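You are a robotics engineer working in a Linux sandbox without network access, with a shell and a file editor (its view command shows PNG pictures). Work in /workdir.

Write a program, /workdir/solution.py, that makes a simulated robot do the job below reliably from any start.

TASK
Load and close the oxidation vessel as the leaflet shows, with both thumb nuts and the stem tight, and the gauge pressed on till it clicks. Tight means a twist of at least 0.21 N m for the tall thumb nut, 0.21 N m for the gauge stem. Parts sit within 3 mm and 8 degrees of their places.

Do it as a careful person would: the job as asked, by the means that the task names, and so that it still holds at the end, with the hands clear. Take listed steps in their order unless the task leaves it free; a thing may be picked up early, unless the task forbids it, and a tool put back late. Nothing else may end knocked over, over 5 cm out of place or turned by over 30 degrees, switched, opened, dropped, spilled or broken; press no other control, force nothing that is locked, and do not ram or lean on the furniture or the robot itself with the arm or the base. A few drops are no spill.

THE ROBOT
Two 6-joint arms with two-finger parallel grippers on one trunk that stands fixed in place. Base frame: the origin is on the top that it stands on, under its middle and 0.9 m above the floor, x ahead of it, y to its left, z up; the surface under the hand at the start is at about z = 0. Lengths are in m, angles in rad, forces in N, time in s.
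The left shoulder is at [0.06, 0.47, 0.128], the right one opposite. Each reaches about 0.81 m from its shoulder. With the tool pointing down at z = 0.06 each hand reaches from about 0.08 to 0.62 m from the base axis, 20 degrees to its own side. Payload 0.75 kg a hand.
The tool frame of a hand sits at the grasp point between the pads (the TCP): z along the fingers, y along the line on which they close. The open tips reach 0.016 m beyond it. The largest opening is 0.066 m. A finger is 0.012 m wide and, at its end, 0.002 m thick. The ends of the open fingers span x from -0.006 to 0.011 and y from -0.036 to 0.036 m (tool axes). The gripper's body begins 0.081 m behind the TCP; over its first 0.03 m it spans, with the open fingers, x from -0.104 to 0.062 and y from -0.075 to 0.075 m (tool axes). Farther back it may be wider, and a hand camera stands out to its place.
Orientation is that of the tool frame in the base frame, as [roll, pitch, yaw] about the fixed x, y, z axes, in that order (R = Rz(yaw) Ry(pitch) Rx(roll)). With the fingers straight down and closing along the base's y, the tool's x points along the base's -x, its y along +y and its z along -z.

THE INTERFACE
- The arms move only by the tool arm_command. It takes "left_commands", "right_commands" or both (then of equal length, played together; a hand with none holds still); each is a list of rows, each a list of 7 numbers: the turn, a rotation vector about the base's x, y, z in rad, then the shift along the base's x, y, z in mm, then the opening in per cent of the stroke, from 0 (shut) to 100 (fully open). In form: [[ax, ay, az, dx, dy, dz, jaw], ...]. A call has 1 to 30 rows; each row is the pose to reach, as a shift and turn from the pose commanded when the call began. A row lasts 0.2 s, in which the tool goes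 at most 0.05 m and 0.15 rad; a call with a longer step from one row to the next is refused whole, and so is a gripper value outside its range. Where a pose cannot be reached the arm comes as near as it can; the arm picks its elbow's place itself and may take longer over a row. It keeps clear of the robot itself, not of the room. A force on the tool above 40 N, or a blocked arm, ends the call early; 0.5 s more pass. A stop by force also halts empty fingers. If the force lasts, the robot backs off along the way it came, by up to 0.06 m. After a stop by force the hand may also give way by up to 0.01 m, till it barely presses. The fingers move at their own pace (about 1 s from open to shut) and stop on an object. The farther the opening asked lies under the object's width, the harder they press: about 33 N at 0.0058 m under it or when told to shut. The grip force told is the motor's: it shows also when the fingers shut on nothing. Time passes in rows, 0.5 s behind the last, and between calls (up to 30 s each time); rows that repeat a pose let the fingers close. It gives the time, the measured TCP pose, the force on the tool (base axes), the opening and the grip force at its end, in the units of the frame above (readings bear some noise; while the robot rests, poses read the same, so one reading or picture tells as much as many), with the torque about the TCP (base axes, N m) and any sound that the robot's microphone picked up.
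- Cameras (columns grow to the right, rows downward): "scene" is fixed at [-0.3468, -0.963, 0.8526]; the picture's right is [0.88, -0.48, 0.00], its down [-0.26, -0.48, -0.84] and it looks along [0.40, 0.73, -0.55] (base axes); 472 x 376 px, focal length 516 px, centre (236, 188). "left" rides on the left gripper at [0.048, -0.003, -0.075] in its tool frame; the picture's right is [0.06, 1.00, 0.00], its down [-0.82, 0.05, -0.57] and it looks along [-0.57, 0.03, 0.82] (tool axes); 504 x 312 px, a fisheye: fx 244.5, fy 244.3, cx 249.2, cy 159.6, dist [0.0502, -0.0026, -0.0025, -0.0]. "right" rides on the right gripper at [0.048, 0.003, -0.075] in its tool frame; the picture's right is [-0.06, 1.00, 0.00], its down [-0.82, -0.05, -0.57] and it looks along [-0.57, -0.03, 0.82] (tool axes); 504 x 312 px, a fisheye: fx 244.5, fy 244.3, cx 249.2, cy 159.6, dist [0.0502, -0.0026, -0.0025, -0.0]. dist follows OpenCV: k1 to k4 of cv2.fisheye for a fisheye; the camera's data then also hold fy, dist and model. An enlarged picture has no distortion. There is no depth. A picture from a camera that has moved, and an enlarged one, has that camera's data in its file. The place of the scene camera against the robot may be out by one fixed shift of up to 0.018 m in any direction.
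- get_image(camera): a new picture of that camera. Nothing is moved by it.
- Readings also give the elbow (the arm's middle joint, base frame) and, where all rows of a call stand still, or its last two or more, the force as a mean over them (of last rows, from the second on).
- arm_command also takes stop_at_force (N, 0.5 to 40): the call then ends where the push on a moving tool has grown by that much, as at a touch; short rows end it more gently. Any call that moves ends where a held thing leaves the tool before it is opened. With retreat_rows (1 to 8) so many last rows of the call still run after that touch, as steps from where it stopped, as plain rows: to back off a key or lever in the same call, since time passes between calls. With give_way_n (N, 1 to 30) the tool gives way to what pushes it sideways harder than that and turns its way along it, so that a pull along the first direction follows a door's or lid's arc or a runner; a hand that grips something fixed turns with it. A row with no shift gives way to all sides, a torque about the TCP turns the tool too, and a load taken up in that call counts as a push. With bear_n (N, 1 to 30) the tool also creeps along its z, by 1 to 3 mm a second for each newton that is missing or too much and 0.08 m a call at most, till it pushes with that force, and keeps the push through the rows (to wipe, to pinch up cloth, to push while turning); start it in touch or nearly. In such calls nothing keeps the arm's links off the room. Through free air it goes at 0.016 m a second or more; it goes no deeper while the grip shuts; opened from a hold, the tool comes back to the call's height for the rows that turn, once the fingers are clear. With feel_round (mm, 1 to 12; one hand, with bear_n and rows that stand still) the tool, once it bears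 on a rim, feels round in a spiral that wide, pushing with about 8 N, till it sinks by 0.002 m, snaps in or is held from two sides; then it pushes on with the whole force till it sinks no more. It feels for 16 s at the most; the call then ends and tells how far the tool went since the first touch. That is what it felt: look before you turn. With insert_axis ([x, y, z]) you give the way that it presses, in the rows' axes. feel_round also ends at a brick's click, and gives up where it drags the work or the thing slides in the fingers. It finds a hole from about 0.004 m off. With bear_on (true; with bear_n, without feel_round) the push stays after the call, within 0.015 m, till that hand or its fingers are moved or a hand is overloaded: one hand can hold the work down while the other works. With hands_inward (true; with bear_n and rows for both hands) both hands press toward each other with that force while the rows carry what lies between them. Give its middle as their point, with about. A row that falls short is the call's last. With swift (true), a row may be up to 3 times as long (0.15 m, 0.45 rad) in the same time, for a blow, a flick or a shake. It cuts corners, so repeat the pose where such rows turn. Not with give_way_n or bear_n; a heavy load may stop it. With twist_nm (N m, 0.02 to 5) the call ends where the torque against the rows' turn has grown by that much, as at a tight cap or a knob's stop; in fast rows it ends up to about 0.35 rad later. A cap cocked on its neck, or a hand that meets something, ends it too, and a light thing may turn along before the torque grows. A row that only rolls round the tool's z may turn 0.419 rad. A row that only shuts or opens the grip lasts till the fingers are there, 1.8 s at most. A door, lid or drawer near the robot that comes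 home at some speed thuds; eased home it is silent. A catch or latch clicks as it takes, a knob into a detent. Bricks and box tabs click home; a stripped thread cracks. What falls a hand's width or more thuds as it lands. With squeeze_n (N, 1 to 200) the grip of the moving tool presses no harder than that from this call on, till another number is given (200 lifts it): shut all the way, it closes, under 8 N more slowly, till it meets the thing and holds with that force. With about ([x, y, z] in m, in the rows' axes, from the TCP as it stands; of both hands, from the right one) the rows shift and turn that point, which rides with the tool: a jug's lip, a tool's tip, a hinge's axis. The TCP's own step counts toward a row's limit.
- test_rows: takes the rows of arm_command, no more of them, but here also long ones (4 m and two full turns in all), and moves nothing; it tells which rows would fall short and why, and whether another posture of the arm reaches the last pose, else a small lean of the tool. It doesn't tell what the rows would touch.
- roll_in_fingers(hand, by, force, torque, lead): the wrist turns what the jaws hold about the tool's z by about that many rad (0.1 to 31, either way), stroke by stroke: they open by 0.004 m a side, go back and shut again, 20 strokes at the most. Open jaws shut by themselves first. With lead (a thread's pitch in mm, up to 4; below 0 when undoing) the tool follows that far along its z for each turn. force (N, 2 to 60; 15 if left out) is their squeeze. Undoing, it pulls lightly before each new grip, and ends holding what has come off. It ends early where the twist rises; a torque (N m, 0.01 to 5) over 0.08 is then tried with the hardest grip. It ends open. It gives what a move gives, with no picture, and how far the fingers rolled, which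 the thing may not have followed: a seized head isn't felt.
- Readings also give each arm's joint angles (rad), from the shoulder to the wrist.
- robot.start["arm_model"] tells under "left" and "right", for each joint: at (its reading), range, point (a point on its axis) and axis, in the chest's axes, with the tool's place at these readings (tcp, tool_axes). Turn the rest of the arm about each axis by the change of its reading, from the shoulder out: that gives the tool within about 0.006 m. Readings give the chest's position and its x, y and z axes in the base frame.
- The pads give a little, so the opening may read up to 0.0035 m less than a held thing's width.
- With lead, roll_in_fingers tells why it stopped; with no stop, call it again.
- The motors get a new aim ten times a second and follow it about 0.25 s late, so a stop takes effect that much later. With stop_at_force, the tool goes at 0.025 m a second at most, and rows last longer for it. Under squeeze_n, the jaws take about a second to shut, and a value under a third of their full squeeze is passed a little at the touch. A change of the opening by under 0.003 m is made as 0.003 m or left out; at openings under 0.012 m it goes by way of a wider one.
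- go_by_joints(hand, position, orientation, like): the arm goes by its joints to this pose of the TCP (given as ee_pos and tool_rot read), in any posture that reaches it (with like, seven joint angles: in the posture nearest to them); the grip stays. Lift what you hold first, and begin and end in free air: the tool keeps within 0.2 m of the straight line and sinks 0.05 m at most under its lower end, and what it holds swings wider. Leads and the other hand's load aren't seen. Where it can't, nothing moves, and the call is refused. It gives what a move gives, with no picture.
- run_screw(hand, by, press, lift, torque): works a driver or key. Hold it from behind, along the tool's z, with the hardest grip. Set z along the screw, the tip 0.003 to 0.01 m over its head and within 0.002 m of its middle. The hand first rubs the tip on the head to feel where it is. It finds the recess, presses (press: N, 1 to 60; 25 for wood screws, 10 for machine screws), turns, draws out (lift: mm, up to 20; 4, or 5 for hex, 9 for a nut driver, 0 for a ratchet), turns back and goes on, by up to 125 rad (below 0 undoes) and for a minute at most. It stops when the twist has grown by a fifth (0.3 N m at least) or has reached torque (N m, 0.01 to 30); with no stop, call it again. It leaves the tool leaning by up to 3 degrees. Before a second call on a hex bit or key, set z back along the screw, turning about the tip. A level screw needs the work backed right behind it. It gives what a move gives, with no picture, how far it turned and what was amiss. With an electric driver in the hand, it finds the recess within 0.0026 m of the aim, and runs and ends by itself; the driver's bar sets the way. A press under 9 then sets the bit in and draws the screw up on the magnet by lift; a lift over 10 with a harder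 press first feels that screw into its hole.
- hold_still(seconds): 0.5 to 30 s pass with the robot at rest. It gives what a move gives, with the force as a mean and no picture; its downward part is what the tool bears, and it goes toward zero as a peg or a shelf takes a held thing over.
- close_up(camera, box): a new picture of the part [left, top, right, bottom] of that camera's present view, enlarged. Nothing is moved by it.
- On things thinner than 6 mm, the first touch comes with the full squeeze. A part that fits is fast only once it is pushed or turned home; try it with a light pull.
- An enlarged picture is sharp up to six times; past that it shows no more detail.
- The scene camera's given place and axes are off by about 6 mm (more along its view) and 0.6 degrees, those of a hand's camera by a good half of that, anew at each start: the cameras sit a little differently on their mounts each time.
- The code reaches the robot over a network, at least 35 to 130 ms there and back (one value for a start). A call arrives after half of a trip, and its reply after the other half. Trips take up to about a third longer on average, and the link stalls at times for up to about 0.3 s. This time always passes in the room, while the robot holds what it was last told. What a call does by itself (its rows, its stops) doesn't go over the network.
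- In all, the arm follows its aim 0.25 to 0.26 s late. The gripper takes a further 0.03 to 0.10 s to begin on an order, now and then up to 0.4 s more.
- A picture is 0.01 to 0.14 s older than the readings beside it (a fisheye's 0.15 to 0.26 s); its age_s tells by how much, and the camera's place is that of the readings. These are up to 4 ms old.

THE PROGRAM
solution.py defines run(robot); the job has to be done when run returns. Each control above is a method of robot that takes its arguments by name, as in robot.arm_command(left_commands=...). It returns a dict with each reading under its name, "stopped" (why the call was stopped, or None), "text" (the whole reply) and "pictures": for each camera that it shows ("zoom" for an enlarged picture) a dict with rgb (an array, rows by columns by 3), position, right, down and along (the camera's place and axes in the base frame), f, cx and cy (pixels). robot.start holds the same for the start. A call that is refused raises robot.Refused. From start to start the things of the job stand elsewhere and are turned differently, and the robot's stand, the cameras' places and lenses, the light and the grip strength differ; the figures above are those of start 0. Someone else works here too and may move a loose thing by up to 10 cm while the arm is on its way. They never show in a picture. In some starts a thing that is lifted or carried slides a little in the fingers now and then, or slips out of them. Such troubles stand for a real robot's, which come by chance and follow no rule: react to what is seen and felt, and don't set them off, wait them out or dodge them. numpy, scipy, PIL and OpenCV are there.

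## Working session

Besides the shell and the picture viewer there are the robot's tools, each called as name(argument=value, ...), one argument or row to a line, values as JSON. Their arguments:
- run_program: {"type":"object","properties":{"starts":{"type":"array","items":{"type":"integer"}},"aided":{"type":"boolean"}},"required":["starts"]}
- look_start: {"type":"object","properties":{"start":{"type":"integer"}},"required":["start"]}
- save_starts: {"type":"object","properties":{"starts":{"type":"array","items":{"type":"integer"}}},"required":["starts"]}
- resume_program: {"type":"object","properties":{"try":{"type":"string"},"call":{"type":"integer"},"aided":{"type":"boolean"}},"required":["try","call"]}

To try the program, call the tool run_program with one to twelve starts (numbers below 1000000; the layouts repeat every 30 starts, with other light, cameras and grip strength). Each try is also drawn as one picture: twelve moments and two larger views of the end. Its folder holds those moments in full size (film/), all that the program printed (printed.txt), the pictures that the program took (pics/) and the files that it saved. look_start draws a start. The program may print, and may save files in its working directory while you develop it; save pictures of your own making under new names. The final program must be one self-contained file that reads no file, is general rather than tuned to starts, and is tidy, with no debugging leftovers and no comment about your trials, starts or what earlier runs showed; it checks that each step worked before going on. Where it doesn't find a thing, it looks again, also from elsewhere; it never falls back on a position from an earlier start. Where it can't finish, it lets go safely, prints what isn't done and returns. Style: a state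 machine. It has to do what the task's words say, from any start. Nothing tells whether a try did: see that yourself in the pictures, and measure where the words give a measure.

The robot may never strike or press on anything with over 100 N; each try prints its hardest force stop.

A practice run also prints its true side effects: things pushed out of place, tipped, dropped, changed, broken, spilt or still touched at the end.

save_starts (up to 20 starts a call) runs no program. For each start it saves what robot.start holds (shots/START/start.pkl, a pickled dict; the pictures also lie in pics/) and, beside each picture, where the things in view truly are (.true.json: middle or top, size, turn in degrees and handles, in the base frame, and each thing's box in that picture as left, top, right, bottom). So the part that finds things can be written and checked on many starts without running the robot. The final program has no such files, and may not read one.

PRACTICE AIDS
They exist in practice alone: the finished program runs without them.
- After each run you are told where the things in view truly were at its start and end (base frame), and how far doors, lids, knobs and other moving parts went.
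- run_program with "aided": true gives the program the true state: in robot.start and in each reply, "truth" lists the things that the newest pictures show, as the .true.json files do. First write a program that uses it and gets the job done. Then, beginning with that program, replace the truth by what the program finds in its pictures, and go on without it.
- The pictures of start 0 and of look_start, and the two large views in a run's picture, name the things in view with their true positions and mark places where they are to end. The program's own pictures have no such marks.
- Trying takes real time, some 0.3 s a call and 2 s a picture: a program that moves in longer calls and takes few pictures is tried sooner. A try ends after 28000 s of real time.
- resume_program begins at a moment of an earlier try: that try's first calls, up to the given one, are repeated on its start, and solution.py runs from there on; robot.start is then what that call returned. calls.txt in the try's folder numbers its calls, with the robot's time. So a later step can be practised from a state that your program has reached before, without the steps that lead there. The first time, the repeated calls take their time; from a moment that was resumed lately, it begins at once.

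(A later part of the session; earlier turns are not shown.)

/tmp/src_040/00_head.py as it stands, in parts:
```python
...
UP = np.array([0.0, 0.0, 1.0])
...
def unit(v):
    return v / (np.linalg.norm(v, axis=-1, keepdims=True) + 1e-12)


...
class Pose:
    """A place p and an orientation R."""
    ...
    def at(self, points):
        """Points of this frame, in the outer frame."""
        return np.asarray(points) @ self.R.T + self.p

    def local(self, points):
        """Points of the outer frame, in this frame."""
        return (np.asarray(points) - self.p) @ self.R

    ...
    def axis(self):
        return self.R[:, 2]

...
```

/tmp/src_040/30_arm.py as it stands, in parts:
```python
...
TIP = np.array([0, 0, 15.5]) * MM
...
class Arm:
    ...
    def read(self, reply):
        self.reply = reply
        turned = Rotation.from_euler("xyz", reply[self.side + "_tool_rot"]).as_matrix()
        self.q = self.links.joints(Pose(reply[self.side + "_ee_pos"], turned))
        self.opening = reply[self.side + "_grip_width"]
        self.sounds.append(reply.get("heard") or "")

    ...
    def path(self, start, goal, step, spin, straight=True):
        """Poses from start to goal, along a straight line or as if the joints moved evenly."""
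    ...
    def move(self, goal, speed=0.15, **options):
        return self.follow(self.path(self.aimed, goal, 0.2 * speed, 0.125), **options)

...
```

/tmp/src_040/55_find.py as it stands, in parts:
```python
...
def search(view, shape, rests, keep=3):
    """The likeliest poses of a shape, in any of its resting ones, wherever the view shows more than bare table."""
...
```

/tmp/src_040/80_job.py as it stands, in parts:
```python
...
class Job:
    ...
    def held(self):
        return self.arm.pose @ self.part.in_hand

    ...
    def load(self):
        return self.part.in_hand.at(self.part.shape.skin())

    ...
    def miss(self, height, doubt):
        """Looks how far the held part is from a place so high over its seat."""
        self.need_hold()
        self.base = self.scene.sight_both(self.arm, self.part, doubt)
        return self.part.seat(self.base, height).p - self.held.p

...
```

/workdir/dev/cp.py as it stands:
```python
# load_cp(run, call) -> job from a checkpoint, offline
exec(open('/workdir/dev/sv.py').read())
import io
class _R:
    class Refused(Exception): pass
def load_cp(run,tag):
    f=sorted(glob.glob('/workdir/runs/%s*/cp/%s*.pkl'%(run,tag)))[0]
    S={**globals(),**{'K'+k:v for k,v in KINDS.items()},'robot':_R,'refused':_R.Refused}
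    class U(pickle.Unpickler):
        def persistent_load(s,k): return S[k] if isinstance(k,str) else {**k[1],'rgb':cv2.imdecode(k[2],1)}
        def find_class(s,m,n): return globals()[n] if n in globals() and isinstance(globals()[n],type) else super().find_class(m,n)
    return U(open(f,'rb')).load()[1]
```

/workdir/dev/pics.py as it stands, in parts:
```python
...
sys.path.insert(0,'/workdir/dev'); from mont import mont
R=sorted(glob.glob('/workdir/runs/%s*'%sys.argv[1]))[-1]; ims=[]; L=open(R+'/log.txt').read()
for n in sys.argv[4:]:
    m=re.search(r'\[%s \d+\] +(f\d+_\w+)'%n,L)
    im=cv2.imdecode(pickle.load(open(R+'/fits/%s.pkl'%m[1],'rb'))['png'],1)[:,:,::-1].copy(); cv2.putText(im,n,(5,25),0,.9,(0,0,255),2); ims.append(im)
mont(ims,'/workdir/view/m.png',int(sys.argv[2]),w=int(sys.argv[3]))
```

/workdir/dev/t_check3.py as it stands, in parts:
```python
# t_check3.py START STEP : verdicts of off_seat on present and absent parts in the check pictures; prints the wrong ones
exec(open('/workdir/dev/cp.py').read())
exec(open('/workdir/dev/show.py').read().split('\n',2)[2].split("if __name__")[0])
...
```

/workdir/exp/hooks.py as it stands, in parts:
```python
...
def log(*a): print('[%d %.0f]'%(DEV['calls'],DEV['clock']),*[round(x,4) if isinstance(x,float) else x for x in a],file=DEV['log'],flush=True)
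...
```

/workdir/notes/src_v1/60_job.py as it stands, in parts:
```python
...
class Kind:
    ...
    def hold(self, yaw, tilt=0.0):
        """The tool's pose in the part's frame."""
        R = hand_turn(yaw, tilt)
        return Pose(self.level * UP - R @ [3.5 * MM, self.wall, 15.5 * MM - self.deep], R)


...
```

View /workdir/view/m.png

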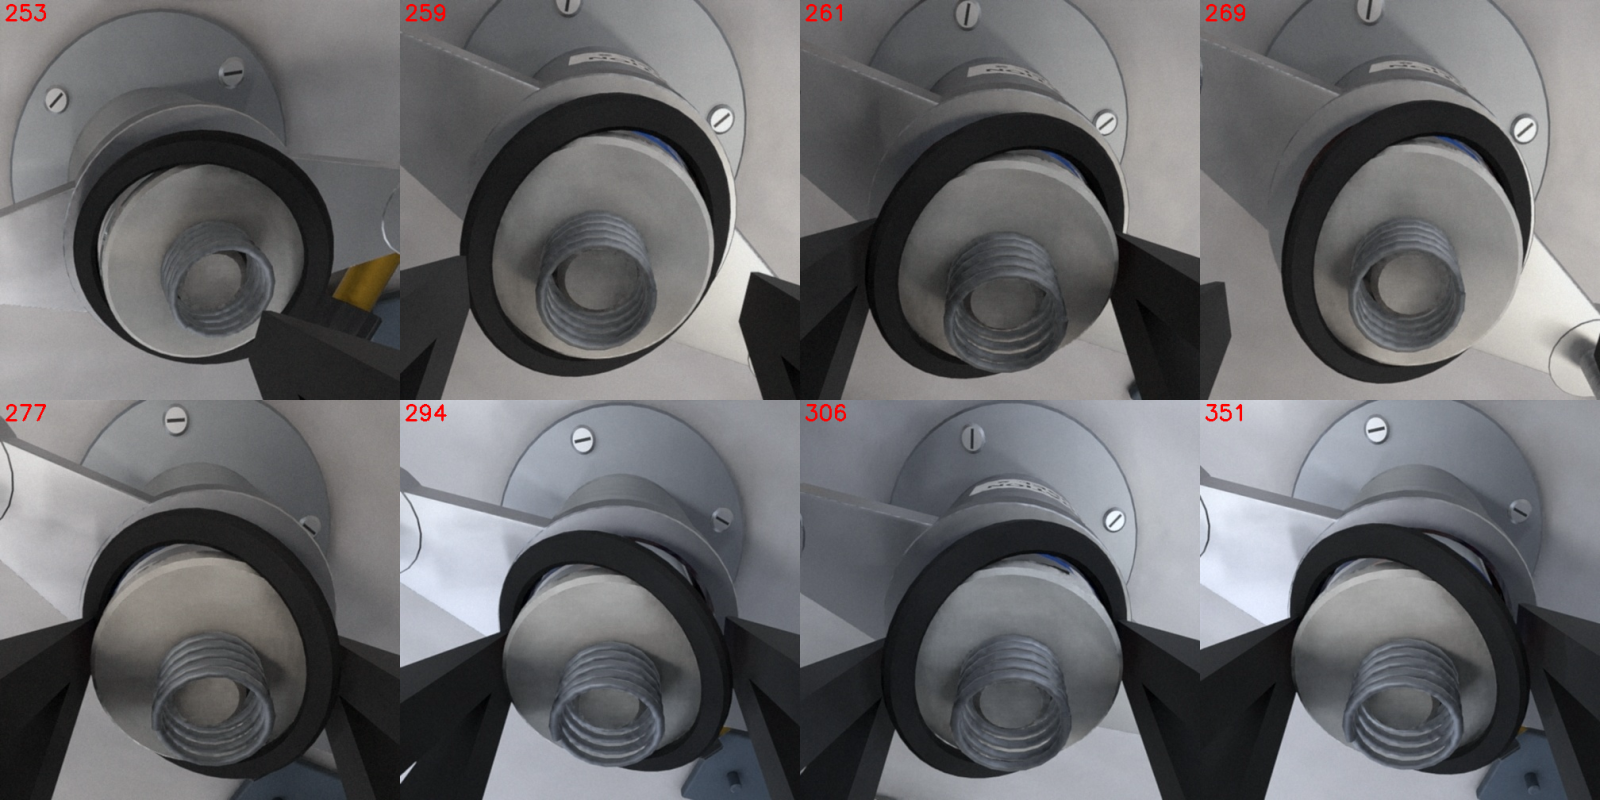

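```bash
cd /workdir; export OMP_NUM_THREADS=1 OPENBLAS_NUM_THREADS=1; cat > dev/ringstat.py <<'E'
exec(open('/workdir/dev/cp.py').read())
import re
rows=[]
for R in sorted(glob.glob('/workdir/runs/0%s_start*'%sys.argv[1])):
    if not os.path.exists(R+'/log.txt'): continue
    L=open(R+'/log.txt').read()
    for cp in sorted(glob.glob(R+'/cp/*_insert_ring.pkl')):
        n=int(os.path.basename(cp)[:4])
        try: job=load_cp(os.path.basename(R),'%04d_insert'%n)
        except Exception as e: continue
        t=L[re.search(r'\[%d \d+\] STATE insert ring'%n,L).start():][:3500]
        lo=re.findall(r'lowered \[(.*?)\] wanted (\S+) (\S+)',t.split('STATE release')[0])
        m=re.search(r'(?:TRUTH check ring|ring is not home) (\[.*)',t)
        if not m or not eval(m[1]): continue
        tr=eval(m[1])[0]; miss=np.array(lo[-1][0].split(),float); held=job.held; tool=job.arm.pose
        d=unit((tool.at(TIP)-held.p)*[1,1,0]); s=np.cross(UP,d)
        f=re.findall(r'(f\d+_RING) q (\S+)',t[t.index('STATE check'):m.start()]); f=max(f,key=lambda x:float(x[1]))[0]
        P=Pose(*pickle.load(open(R+'/fits/%s.pkl'%f,'rb'))['pose']); hi=-unit(P.axis*[1,1,0])
        tip=job.part.in_hand.local(TIP)[2]*1000
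        rows.append((os.path.basename(R),miss@d,miss@s,miss[2],tip,np.degrees(held.axis@d),tr[1],np.degrees(np.arctan2(hi@s,hi@d)) if tr[1]>5 else 0,np.degrees(job.move.hold.tilt)))
for r in sorted(rows,key=lambda r:r[1]): print(r[0],'out %.1f side %.1f z %.1f tip %.1f lean %.1f | tilt %d high %.0f  hand %.0f'%r[1:])
E
python3 dev/ringstat.py "[34]?"
```

```text
039_start59 out -1.4 side -0.4 z 23.8 tip 0.4 lean 0.4 | tilt 0 high 0  hand 0
031_start35 out -0.8 side 0.9 z 23.2 tip -3.1 lean 0.6 | tilt 171 high 143  hand 0
039_start66 out -0.7 side 0.3 z 23.4 tip 0.9 lean 0.0 | tilt 17 high 77  hand 0
040_start101 out -0.7 side -0.1 z 25.4 tip 1.2 lean -0.1 | tilt 20 high 104  hand 0
031_start47 out -0.7 side 0.5 z 21.8 tip 0.4 lean 0.5 | tilt 0 high 0  hand 0
033_start45 out -0.6 side -0.1 z 24.7 tip -0.3 lean -0.1 | tilt 0 high 0  hand 0
040_start93 out -0.6 side 0.7 z 23.0 tip 1.3 lean 0.3 | tilt 0 high 0  hand 0
031_start44 out -0.5 side 0.2 z 24.6 tip 0.5 lean -0.2 | tilt 0 high 0  hand 0
031_start31 out -0.4 side -0.2 z 23.2 tip 0.8 lean 0.1 | tilt 0 high 0  hand 0
039_start80 out -0.4 side -0.1 z 25.3 tip -0.8 lean -0.2 | tilt 20 high 123  hand 0
040_start97 out -0.4 side 0.1 z 24.0 tip 1.8 lean 0.3 | tilt 15 high -168  hand 0
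033_start51 out -0.3 side -0.4 z 25.1 tip 0.1 lean -0.0 | tilt 19 high 176  hand 0
031_start39 out -0.3 side 0.1 z 22.2 tip 1.8 lean 0.1 | tilt 0 high 0  hand 0
031_start55 out -0.3 side 0.9 z 22.7 tip -0.2 lean -0.2 | tilt 0 high 0  hand 0
039_start75 out -0.2 side 0.5 z 23.1 tip -0.1 lean -0.1 | tilt 18 high -167  hand 0
031_start49 out -0.2 side 0.3 z 22.6 tip 0.4 lean -0.1 | tilt 0 high 0  hand 0
033_start56 out -0.2 side 0.5 z 24.2 tip 0.0 lean -0.3 | tilt 15 high -76  hand 0
031_start52 out -0.1 side -0.5 z 24.3 tip -1.7 lean -0.1 | tilt 0 high 0  hand 0
031_start34 out -0.1 side 0.1 z 21.9 tip 0.4 lean 0.1 | tilt 0 high 0  hand 0
033_start43 out -0.1 side -0.4 z 24.2 tip 0.8 lean 0.0 | tilt 0 high 0  hand 0
039_start60 out -0.1 side -0.8 z 24.2 tip 0.3 lean -0.0 | tilt 21 high 153  hand 0
040_start99 out -0.0 side -0.7 z 22.3 tip 0.3 lean -0.1 | tilt 0 high 0  hand 0
031_start40 out 0.0 side 0.5 z 22.7 tip 1.4 lean 0.4 | tilt 0 high 0  hand 0
040_start91 out 0.0 side 0.5 z 24.7 tip 1.4 lean -0.0 | tilt 0 high 0  hand 0
033_start42 out 0.0 side 0.2 z 23.6 tip 1.1 lean -0.3 | tilt 0 high 0  hand 0
039_start86 out 0.0 side 1.0 z 23.7 tip 0.3 lean -0.1 | tilt 0 high 0  hand 0
039_start67 out 0.1 side 0.2 z 23.4 tip -0.2 lean 0.3 | tilt 15 high -118  hand 0
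040_start95 out 0.1 side 0.2 z 22.4 tip 0.4 lean 0.1 | tilt 0 high 0  hand 0
040_start100 out 0.1 side -0.3 z 24.3 tip -1.1 lean 0.1 | tilt 0 high 0  hand 0
040_start98 out 0.1 side 0.7 z 25.7 tip -0.6 lean -0.1 | tilt 0 high 0  hand 0
039_start58 out 0.2 side -0.6 z 22.6 tip 0.7 lean 0.4 | tilt 16 high -108  hand 0
040_start90 out 0.3 side -0.8 z 24.5 tip 0.2 lean 0.1 | tilt 0 high 0  hand 0
039_start71 out 0.3 side 0.8 z 24.0 tip 2.6 lean -0.1 | tilt 21 high 135  hand -15
040_start96 out 0.3 side 0.3 z 24.5 tip 0.0 lean -0.0 | tilt 19 high 120  hand 0
033_start38 out 0.3 side -0.8 z 24.7 tip -1.3 lean -0.1 | tilt 19 high 135  hand 0
039_start68 out 0.3 side 0.5 z 23.7 tip 1.0 lean 0.2 | tilt 19 high -96  hand 0
039_start63 out 0.4 side -0.2 z 21.6 tip 0.7 lean 0.1 | tilt 0 high 0  hand 0
039_start84 out 0.5 side -1.5 z 23.9 tip 1.7 lean -0.0 | tilt 28 high 123  hand -15
040_start94 out 0.5 side 0.7 z 22.8 tip 0.7 lean -0.2 | tilt 19 high -150  hand 0
040_start92 out 0.7 side 0.7 z 23.3 tip -0.1 lean -0.4 | tilt 23 high -148  hand 0
```

```bash
cd /workdir; wc -l src/*
```

```text
   99 src/00_head.py
  130 src/10_shape.py
  238 src/20_vision.py
  269 src/30_arm.py
  129 src/40_room.py
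  100 src/45_parts.py
   23 src/50_survey.py
  106 src/55_find.py
  187 src/60_scene.py
  174 src/70_plan.py
  452 src/80_job.py
 1907 total
```

```bash
cd /workdir; cat src/80_job.py
```

```text
# --------------------------------------------------------------------- job

SURVEY = {"left": [(0.28, 0.14), (0.08, 0.17), (0.16, 0.38), (0.33, 0.42), (0.5, 0.38), (0.46, 0.15)],
          "right": [(0.48, -0.29), (0.3, -0.3), (0.12, -0.29), (0.08, -0.06), (0.28, -0.04), (0.46, -0.06)]}
STROKE = 2.6
TIGHT = 0.21
TWIST_DOUBT = 0.08
MOST_FAILURES = 9


class Job:
    """The state machine. Each state is a method that returns the next state; any trouble leads to recover."""

    def __init__(self, robot):
        self.refused = robot.Refused
        self.sounds, self.sweeps = [], 0
        self.arms = [Arm(robot, side, self.sounds) for side in SURVEY]
        self.scene = Scene(self.arms)
        self.arm = self.part = self.move = self.shots = self.base = self.before = None
        self.state = self.survey

    def run(self):
        while self.state:
            try:
                following = self.state()
            except (Trouble, self.refused) as trouble:
                print("%s: %s" % (self.state.__name__, trouble))
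                following = {self.recover: self.give_up, self.give_up: self.clear_hands,
                             self.clear_hands: self.report}.get(self.state, self.recover)
            self.before, self.state = self.state, following

    # ---- helpers

    def use(self, arm):
        """Makes this the working arm and takes the other one out of the way."""
        for other in self.arms:
            if other is not arm and self.arm in (None, other):
                self.scene.park(other)
        self.arm = arm

    def look_down(self, point, distances):
        self.use(min(self.arms, key=lambda arm: np.linalg.norm(arm.links.shoulder - point) - 0.12 * (arm is self.arm)))
        self.scene.look_down(self.arm, point, distances)

    def sweep(self):
        """Pictures of the whole table from above, each time from other places."""
        shots, shift = [], 0.05 * bool(self.sweeps) * turn(2.4 * self.sweeps * UP)[:, 0]
        self.sweeps += 1
        for arm in self.arms:
            self.use(arm)
            for x, y in SURVEY[arm.side]:
                self.scene.look_down(arm, shift + [x, y, 0], (0.42, 0.48, 0.55))
                shots.append((arm, arm.snap(WIDE)))
        return shots

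    def holding(self):
        width = self.move.hold.width
        return max(0.6 * width - MM, width - 5.5 * MM) < self.arm.opening < width + 5 * MM

    def need_hold(self):
        if not self.holding():
            raise Trouble("the %s is not in the hand" % self.part.name)

    @property
    def clicked(self):
        """Whether the gauge has been heard to snap on, and not to come off since."""
        heard = " ".join(self.sounds)
        return max(heard.rfind("snap"), heard.rfind("click")) > heard.rfind("pop")

    @property
    def held(self):
        return self.arm.pose @ self.part.in_hand

    @property
    def load(self):
        return self.part.in_hand.at(self.part.shape.skin())

    def look_at_held(self):
        self.need_hold()
        self.scene.sight_held(self.arm, self.part, self.arm.look(self.arm.pose.at(self.load)))

    def miss(self, height, doubt):
        """Looks how far the held part is from a place so high over its seat."""
        self.need_hold()
        self.base = self.scene.sight_both(self.arm, self.part, doubt)
        return self.part.seat(self.base, height).p - self.held.p

    def let_go(self, pose):
        """Opens the fingers and draws them clear of the part, which stays at that pose."""
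        arm, part = self.arm, self.part
        tool = arm.pose
        tall = max((tool.at(TIP) - (tool @ self.move.hold.inverse()).at(part.shape.skin())) @ tool.axis)
        arm.open_to(self.move.hold.loose, squeeze_n=200)
        part.in_hand, part.pose, part.last_seen = None, pose, pose
        arm.back_off(max(tall, 0) + 0.025)
        arm.open_to(0.066)

    def stroke(self, angle, squeeze, step, **options):
        """Turns the part on its thread by up to that angle. At the wrist's end the fingers go back for a new grip."""
        arm, part = self.arm, self.part
        if arm.q[5] > STROKE - 0.1:
            arm.open_to(self.move.hold.width + 0.009)
            arm.spin(-STROKE - arm.q[5])
            height = part.kind.thread * max(part.turns_left - 0.8, 0) / part.kind.turns
            level = (self.scene.as_seen(part.seat(height=height)) @ self.move.hold).p[2]
            arm.push((level - arm.pose.p[2]) * UP, rest=0)
            arm.open_to(0, squeeze_n=squeeze)
            self.need_hold()
        part.turns_left -= arm.spin(min(angle, STROKE - arm.q[5], 29 * step), step, **options) / (2 * np.pi)
        log("stroke", part.turns_left, arm.twist, arm.pose.p * 1000, arm.opening, arm.reply[arm.side + "_wrist_force"], [t[3] for t in tz(part.name)])
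        self.need_hold()

    def verdict(self, found):
        """Whether the part is on its seat and whether it is home there, by its fit against the seat."""
        part, aside, above = self.part, np.linalg.norm(found.pose.p[:2]), found.pose.p[2]
        seated = aside < 4 * MM and above < 4 * MM + part.kind.thread and found.pose.lean < 0.13
        if part.name == "ring":
            return aside < 8 * MM and above < 0.025, seated and found.quality > 0.65 - 0.07 * len(part.failures)
        if part.name == "head":
            return seated and abs(found.pose.yaw) < 0.15, True
        if part.kind.thread:
            return (seated and part.turns_left < part.kind.turns,
                    not part.passes_left and (not part.turns_left or above < 2 * MM))
        return seated, part.name != "gauge" or self.clicked

    # ---- getting to know the table

    def survey(self):
        self.scene = Scene(self.arms)
        self.shots = self.sweep()
        for arm in self.arms:
            arm.errors = np.zeros(9)
            arm.find_camera([shot for its, shot in self.shots if its is arm])
        self.scene.find_vessel(self.shots)
        return self.calibrate

    def calibrate(self):
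        """Each arm looks at the vessel in postures that differ as much as they can."""
        scene = self.scene
        for arm in self.arms[::-1]:
            self.use(arm)
            point = scene.vessel.pose.p * [1, 1, 0] + 0.06 * UP
            poses = [pose for distance in (0.33, 0.39, 0.46) for pose, slant in scene.outlooks(arm, point, distance)
                     if slant < 0.75]
            angles = np.array([arm.joints(pose) for pose in poses]) * [2, 2, 2, 2, 2, 1]
            chosen, seen = [np.linalg.norm(angles - angles.mean(0), axis=1).argmin()], 0
            while len(chosen) < 9:
                chosen.append(np.linalg.norm(angles[:, None] - angles[chosen], axis=2).min(1).argmax())
            for k in chosen[:1] + sorted(chosen[1:6], key=lambda k: angles[k, 5]) + chosen[6:]:
                if seen < 6:
                    scene.go(arm, poses[k])
                    box = arm.box_round(scene.vessel.skin, 0.03 if seen else 0.055)
                    seen += scene.sight_vessel(arm, arm.snap(box), 1)
            if seen < 3:
                raise Trouble("the %s camera does not find the vessel" % arm.side)
        return self.take_stock

    def take_stock(self):
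        scene = self.scene
        scene.leaflet = find_leaflet([arm.view(shot) for arm, shot in self.shots], scene.vessel.pose)
        scene.locate(scene.parts, self.shots)
        self.shots, scene.seen = None, scene.vessel.pose
        return self.choose

    # ---- one part after the other

    def choose(self):
        """Picks the next step of the leaflet. Both nuts are run down first, and then tightened by turns."""
        waiting = [part for part in self.scene.parts if not part.seated][:1]
        loose = [part for part in self.scene.parts[::-1] if part.seated and part.passes_left]
        if loose and not any(part.name == "nut" for part in waiting):
            self.part = max(loose, key=lambda part: (part.passes_left, part.turns_left > 0.8))
        elif waiting:
            self.part = waiting[0]
        else:
            return self.clear_hands
        if len(self.part.failures) + self.part.rests / 2 > MOST_FAILURES:
            return self.give_up
        return self.plan if self.part.pose else self.find

    def find(self):
        """Looks for a part that is not where it was: near its last place, all over the table, and on its seat."""
        scene, part, shots = self.scene, self.part, []
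        for shift in ((0, 0), (0.1, 0.05), (-0.1, -0.05), (0.05, -0.12), (-0.05, 0.12)) if part.last_seen else ():
            point = np.r_[part.last_seen.p[:2] + shift, 0]
            self.look_down(point, (0.36, 0.42, 0.5))
            shots.append((self.arm, self.arm.snap(WIDE)))
            scene.locate([part], shots, fallen=True, surer=0.13)
            if part.pose:
                return self.examine
        scene.locate([part], shots + self.sweep(), fallen=bool(shots or part.failures))
        return self.examine if part.pose else self.revisit

    def examine(self):
        """Takes a closer look at how a part lies."""
        self.look_down(self.part.middle, (0.19, 0.23, 0.28, 0.34, 0.42))
        self.scene.sight(self.arm, self.part, 0.01)
        return self.plan

    def plan(self):
        part = self.part
        move = Planner(self.scene, part, self.arm).next_move()
        if move.score <= 0:
            part.pose = part.pose if part.seated else None
            raise Trouble("no arm can take the %s to its place" % part.name)
        self.move, self.scene.seen = move, self.scene.vessel.pose
        self.use(move.arm)
        return self.reach

    def reach(self):
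        """Brings the open fingers round the part, looking again at each stage."""
        arm, part, hold, scene = self.arm, self.part, self.move.hold, self.scene
        planned = part.pose
        tool = planned @ hold
        near = 0.006 + max((tool.at(TIP) - part.skin) @ tool.axis) + part.kind.drop * part.seated

        def goal(doubt):
            seen = scene.sight(arm, part, doubt)
            if part.name == "head" or seen.lean > 0.5:
                return seen @ hold
            rise = part.kind.wall * tool.R[:, 1] @ seen.axis
            return Pose(seen.at(hold.centre) - tool.R @ hold.local(hold.centre), tool.R).up(rise)

        arm.open_to(hold.opening)
        scene.go(arm, arm.nearest(tool.moved(-(near + 0.035) * tool.axis)), exact=True)
        place = goal(0.01)
        if (np.linalg.norm(place.p - tool.p) > 0.025 or np.linalg.norm(place.R - tool.R) > 0.5
                or part.on_rib(planned) != part.on_rib(part.pose)):
            return self.plan
        for _ in range(3):
            arm.approach(place.moved(-near * place.axis), 1.1 * MM, 3)
            place = goal(2.5 * MM)
            miss = arm.pose.local(place.p)
            log("grasp miss", miss * 1000, near)
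            if np.hypot(*miss[:2]) < 1.6 * MM:
                break
        arm.aim = arm.q
        flat = part.kind.flat and not part.seated and not part.on_rib(part.pose)
        for _ in range(3):
            if np.hypot(*miss[:2]) > 5 * MM:
                break
            arm.move(arm.pose.moved((miss[2] - 0.5 * MM) * arm.pose.axis), 0.05, rest=1)
            before, miss = miss, arm.pose.local(goal(1.5 * MM).p)
            log("grasp depth", miss * 1000)
            if -2 * MM < miss[2] < (3 if flat else 1.5) * MM or miss[2] > max(0.75 * before[2], 5 * MM):
                break
        if np.linalg.norm(miss) > 5 * MM:
            raise Trouble("the fingers do not get round the %s" % part.name)
        if flat:
            arm.push(-0.003 * UP)
        return self.lift if not part.seated else self.tighten if part.kind.thread else self.press

    def lift(self):
        arm, part, hold = self.arm, self.part, self.move.hold
        arm.open_to(0, squeeze_n=part.kind.squeeze)
        log("closed", arm.opening, arm.reply[arm.side + "_grip_force"])
        if part.kind.flat and arm.opening > hold.width + 2.5 * MM:
            arm.open_to(hold.opening)
            arm.back_off(2 * MM, UP)
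            arm.open_to(0)
        self.need_hold()
        part.in_hand = arm.pose.inverse() @ part.pose
        part.in_hand.p[1] += part.kind.wall - part.in_hand.at(hold.centre)[1]
        part.pose = None
        arm.back_off(0.04, UP)
        self.look_at_held()
        part.turns_left = part.kind.turns
        log("held", arm.opening, part.in_hand.at(hold.centre) * 1000, np.degrees(turn_vector(part.in_hand.R @ hold.R)))
        return self.set_down if self.move.rest else self.carry

    def set_down(self):
        """Stands or lays the part on the table, so that it can be taken anew in a better hold."""
        arm, part, rest = self.arm, self.part, self.move.rest
        self.scene.go(arm, rest.up(0.025) @ part.in_hand.inverse(), self.load, speed=0.15, exact=True)
        for _ in range(2):
            self.look_at_held()
            level = swing(self.held.axis, rest.axis)
            log("setting", self.held.p, np.degrees(np.linalg.norm(turn_vector(level))))
            if np.linalg.norm(turn_vector(level)) < (0.1 if rest.lean > 0.5 else 0.02):
                break
            arm.approach(Pose(rest.p + 0.014 * UP, level @ self.held.R) @ part.in_hand.inverse(), 4 * MM)
        arm.push((rest.at(part.shape.skin())[:, 2].min() - arm.pose.at(self.load)[:, 2].min() - 0.007) * UP)
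        log("set", self.held.p, np.degrees(self.held.lean))
        part.rests += 1
        self.let_go(Pose([*self.held.p[:2], rest.p[2]], rest.R))
        return self.choose

    def carry(self):
        arm, part = self.arm, self.part
        seat = Planner(self.scene, part, arm).placing(arm, self.move.hold, part.in_hand).rest
        if seat is None:
            raise Trouble("the %s cannot be seated as it is held" % part.name)
        over = arm.nearest(seat.up(part.kind.hover) @ part.in_hand.inverse())
        self.scene.go(arm, over, self.load, speed=0.15, exact=True)
        self.scene.seen = self.scene.vessel.pose
        return self.align

    def align(self):
        """Brings the part right over its entry, by what the camera sees of both."""
        arm, part = self.arm, self.part
        height = part.kind.entry - part.kind.seat + 0.005
        for k in range(6):
            miss, held = self.miss(height, 1.5 * MM if k else 4.5 * MM), self.held
            seat = part.seat(self.base, height)
            R = swing(held.axis, UP) @ held.R
            if part.name == "head":
                R = turn(UP * wrap(seat.yaw - Pose(R=R).yaw, np.pi)) @ R
            askew = turn_vector(R @ held.R.T) * [1, 1, 2.5]
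            log("miss", miss * 1000, np.degrees(askew))
            if k == 5 or k and (np.linalg.norm(miss * [1, 1, 0.1]) < (0.5 + 0.1 * k) * MM
                                and np.linalg.norm(askew) < 0.02 + 0.005 * k):
                return self.insert
            arm.approach(Pose(seat.p, R) @ part.in_hand.inverse(), 0.55 * MM if k else 0.9 * MM, 4, part.in_hand.p)

    def insert(self):
        """Lowers the part, first just into its entry and then all the way."""
        arm, part, kind = self.arm, self.part, self.part.kind
        deeper = max(self.move.hold.at(TIP)[2] - part.in_hand.local(TIP)[2], 0)
        entry, lowest = kind.entry - kind.seat, kind.drop + kind.thread + deeper * bool(kind.drop)
        above = self.held.p[2] - part.seat(self.base).p[2]
        arm.aim = arm.q
        for height in [entry - 0.009, lowest] if entry > lowest + 0.016 else [lowest]:
            for _ in range(1 if kind.flat else 2):
                arm.push(-(above - height + (0.004 if height == kind.thread else 0)) * UP)
                before, above = above, -self.miss(0, 2 * MM)[2]
                log("lowered", (self.held.p - part.seat(self.base).p) * 1000, "wanted", height * 1000, np.degrees(self.held.lean), arm.reply[arm.side + "_wrist_force"])
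                if above < height + 0.003 or above > before - 0.004:
                    break
            if above > height + (4.5 if not kind.flat else 3 if self.held.lean < 0.1 else 2) * MM:
                raise Trouble("the %s does not go in" % part.name)
        return self.screw if kind.thread else self.release

    def screw(self):
        """Runs a nut or the stem down its thread with a light grip, till it is nearly home."""
        part = self.part
        part.in_hand, part.pose, part.seated = None, part.seat(), True
        while part.turns_left > 0.15:
            self.stroke(2 * np.pi * (part.turns_left - 0.1), 12, 0.4, twist_nm=0.15)
            if self.arm.reply["stopped"]:
                break
        return self.release

    def tighten(self):
        """Turns on in small steps with the hardest grip, till three of the last few have met a high twist.

        One is enough where the fingers begin to roll off the part.
        """
        arm, part, highs = self.arm, self.part, []
        arm.open_to(0, squeeze_n=200)
        grip = arm.opening
        while sum(highs[-7:]) < (3 if arm.opening > grip - 1.5 * MM else 1):
            if part.turns_left < -3:
                part.seated, part.pose, part.turns_left = False, part.seat(height=part.kind.thread), 0
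                raise Trouble("the %s does not come tight" % part.name)
            self.stroke(max(0.15, 2 * np.pi * (part.turns_left - 0.15)), 200, 0.08)
            highs.append(arm.twist > TIGHT + TWIST_DOUBT)
        part.turns_left *= part.turns_left > 0.8
        part.passes_left -= 1
        return self.release

    def press(self):
        """Presses with the finger tips: the seal ring down onto the rim, the gauge till it clicks."""
        arm, part = self.arm, self.part
        for force in part.kind.forces:
            if not (part.name == "gauge" and self.clicked):
                arm.bear(force, 12)
                log("PRESS", force, arm.reply[arm.side + "_wrist_force"], arm.pose.p * 1000, tz(part.name))
        arm.back_off(0.04, UP)
        arm.open_to(0.066)
        part.passes_left = 0
        return self.check

    def release(self):
        self.let_go(self.part.seat())
        return self.check

    def check(self):
        """Looks whether the part is on its seat, and whether it is home there. A doubt gets a second look."""
        scene, part = self.scene, self.part
        view = scene.inspect(self.arm, part, 3 * MM)
        found = scene.off_seat(view, part)
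        seated, home = self.verdict(found) if found else (False, False)
        if not seated and self.before != self.revisit:
            return self.revisit
        part.seated, part.pose = seated, found and part.seat() @ found.pose
        if not seated:
            raise Trouble("the %s is not on its seat" % part.name)
        if part.name == "ring":
            part.pose = upright(part.seat().p, np.arctan2(-part.pose.axis[0], part.pose.axis[1]))
            for other in (other for other in scene.parts[::-1] if other.name in ("spring", "cover") and other.seated):
                if scene.off_seat(view, other):
                    break
                other.seated, other.pose = False, None
        else:
            part.pose = part.seat()
        if not home and not part.passes_left:
            part.passes_left = 1
            raise Trouble("the %s is not home" % part.name)
        part.passes_left *= not home
        return self.choose

    def revisit(self):
        """Brings a camera straight over the part's seat."""
        self.look_down(self.part.seat().p, (0.2, 0.25, 0.3))
        self.scene.seen = self.scene.vessel.pose
        return self.check

    # ---- endings

    def recover(self):
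        """Gets the hand out of trouble. A part that keeps failing as it is held is put back and taken anew."""
        arm, part = self.arm, self.part
        if part is None:
            return self.survey if self.sweeps < 3 else self.give_up
        part.failures.append((arm, arm.aimed))
        if len(part.failures) > MOST_FAILURES + 3:
            return self.give_up
        if part.in_hand and self.holding():
            arm.back_off(0.03, UP)
            if len(part.failures) % 3 == 0 or len(part.failures) > MOST_FAILURES:
                self.move = self.move._replace(rest=part.last_seen)
            return self.set_down if self.move.rest else self.carry
        if part.in_hand:
            part.last_seen, part.in_hand = self.held, None
        if self.before in (self.find, self.examine, self.plan, self.check, self.revisit):
            return self.choose
        arm.open_to(self.move.hold.loose, squeeze_n=200)
        if arm.pose.p[2] < 0.25:
            arm.back_off(0.05)
        arm.open_to(0.066)
        over_seat = np.linalg.norm((arm.pose.at(TIP) - part.seat().p)[:2]) < 0.04
        return self.check if over_seat and (part.seated or not part.pose) else self.choose

    def give_up(self):
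        """Lowers what the hand still holds till it rests, and lets go."""
        if self.part and self.part.in_hand and self.holding():
            self.arm.push(-self.arm.pose.at(self.load)[:, 2].min() * UP, stop_at_force=10)
            self.let_go(self.held)
        return self.clear_hands

    def clear_hands(self):
        for arm in self.arms:
            self.scene.park(arm)
        return self.report

    def report(self):
        undone = [part.name for part in self.scene.parts if not part.seated or part.passes_left]
        print("Not done: " + ", ".join(undone) if undone else "The vessel is loaded and closed.")


def run(robot):
    Job(robot).run()
```

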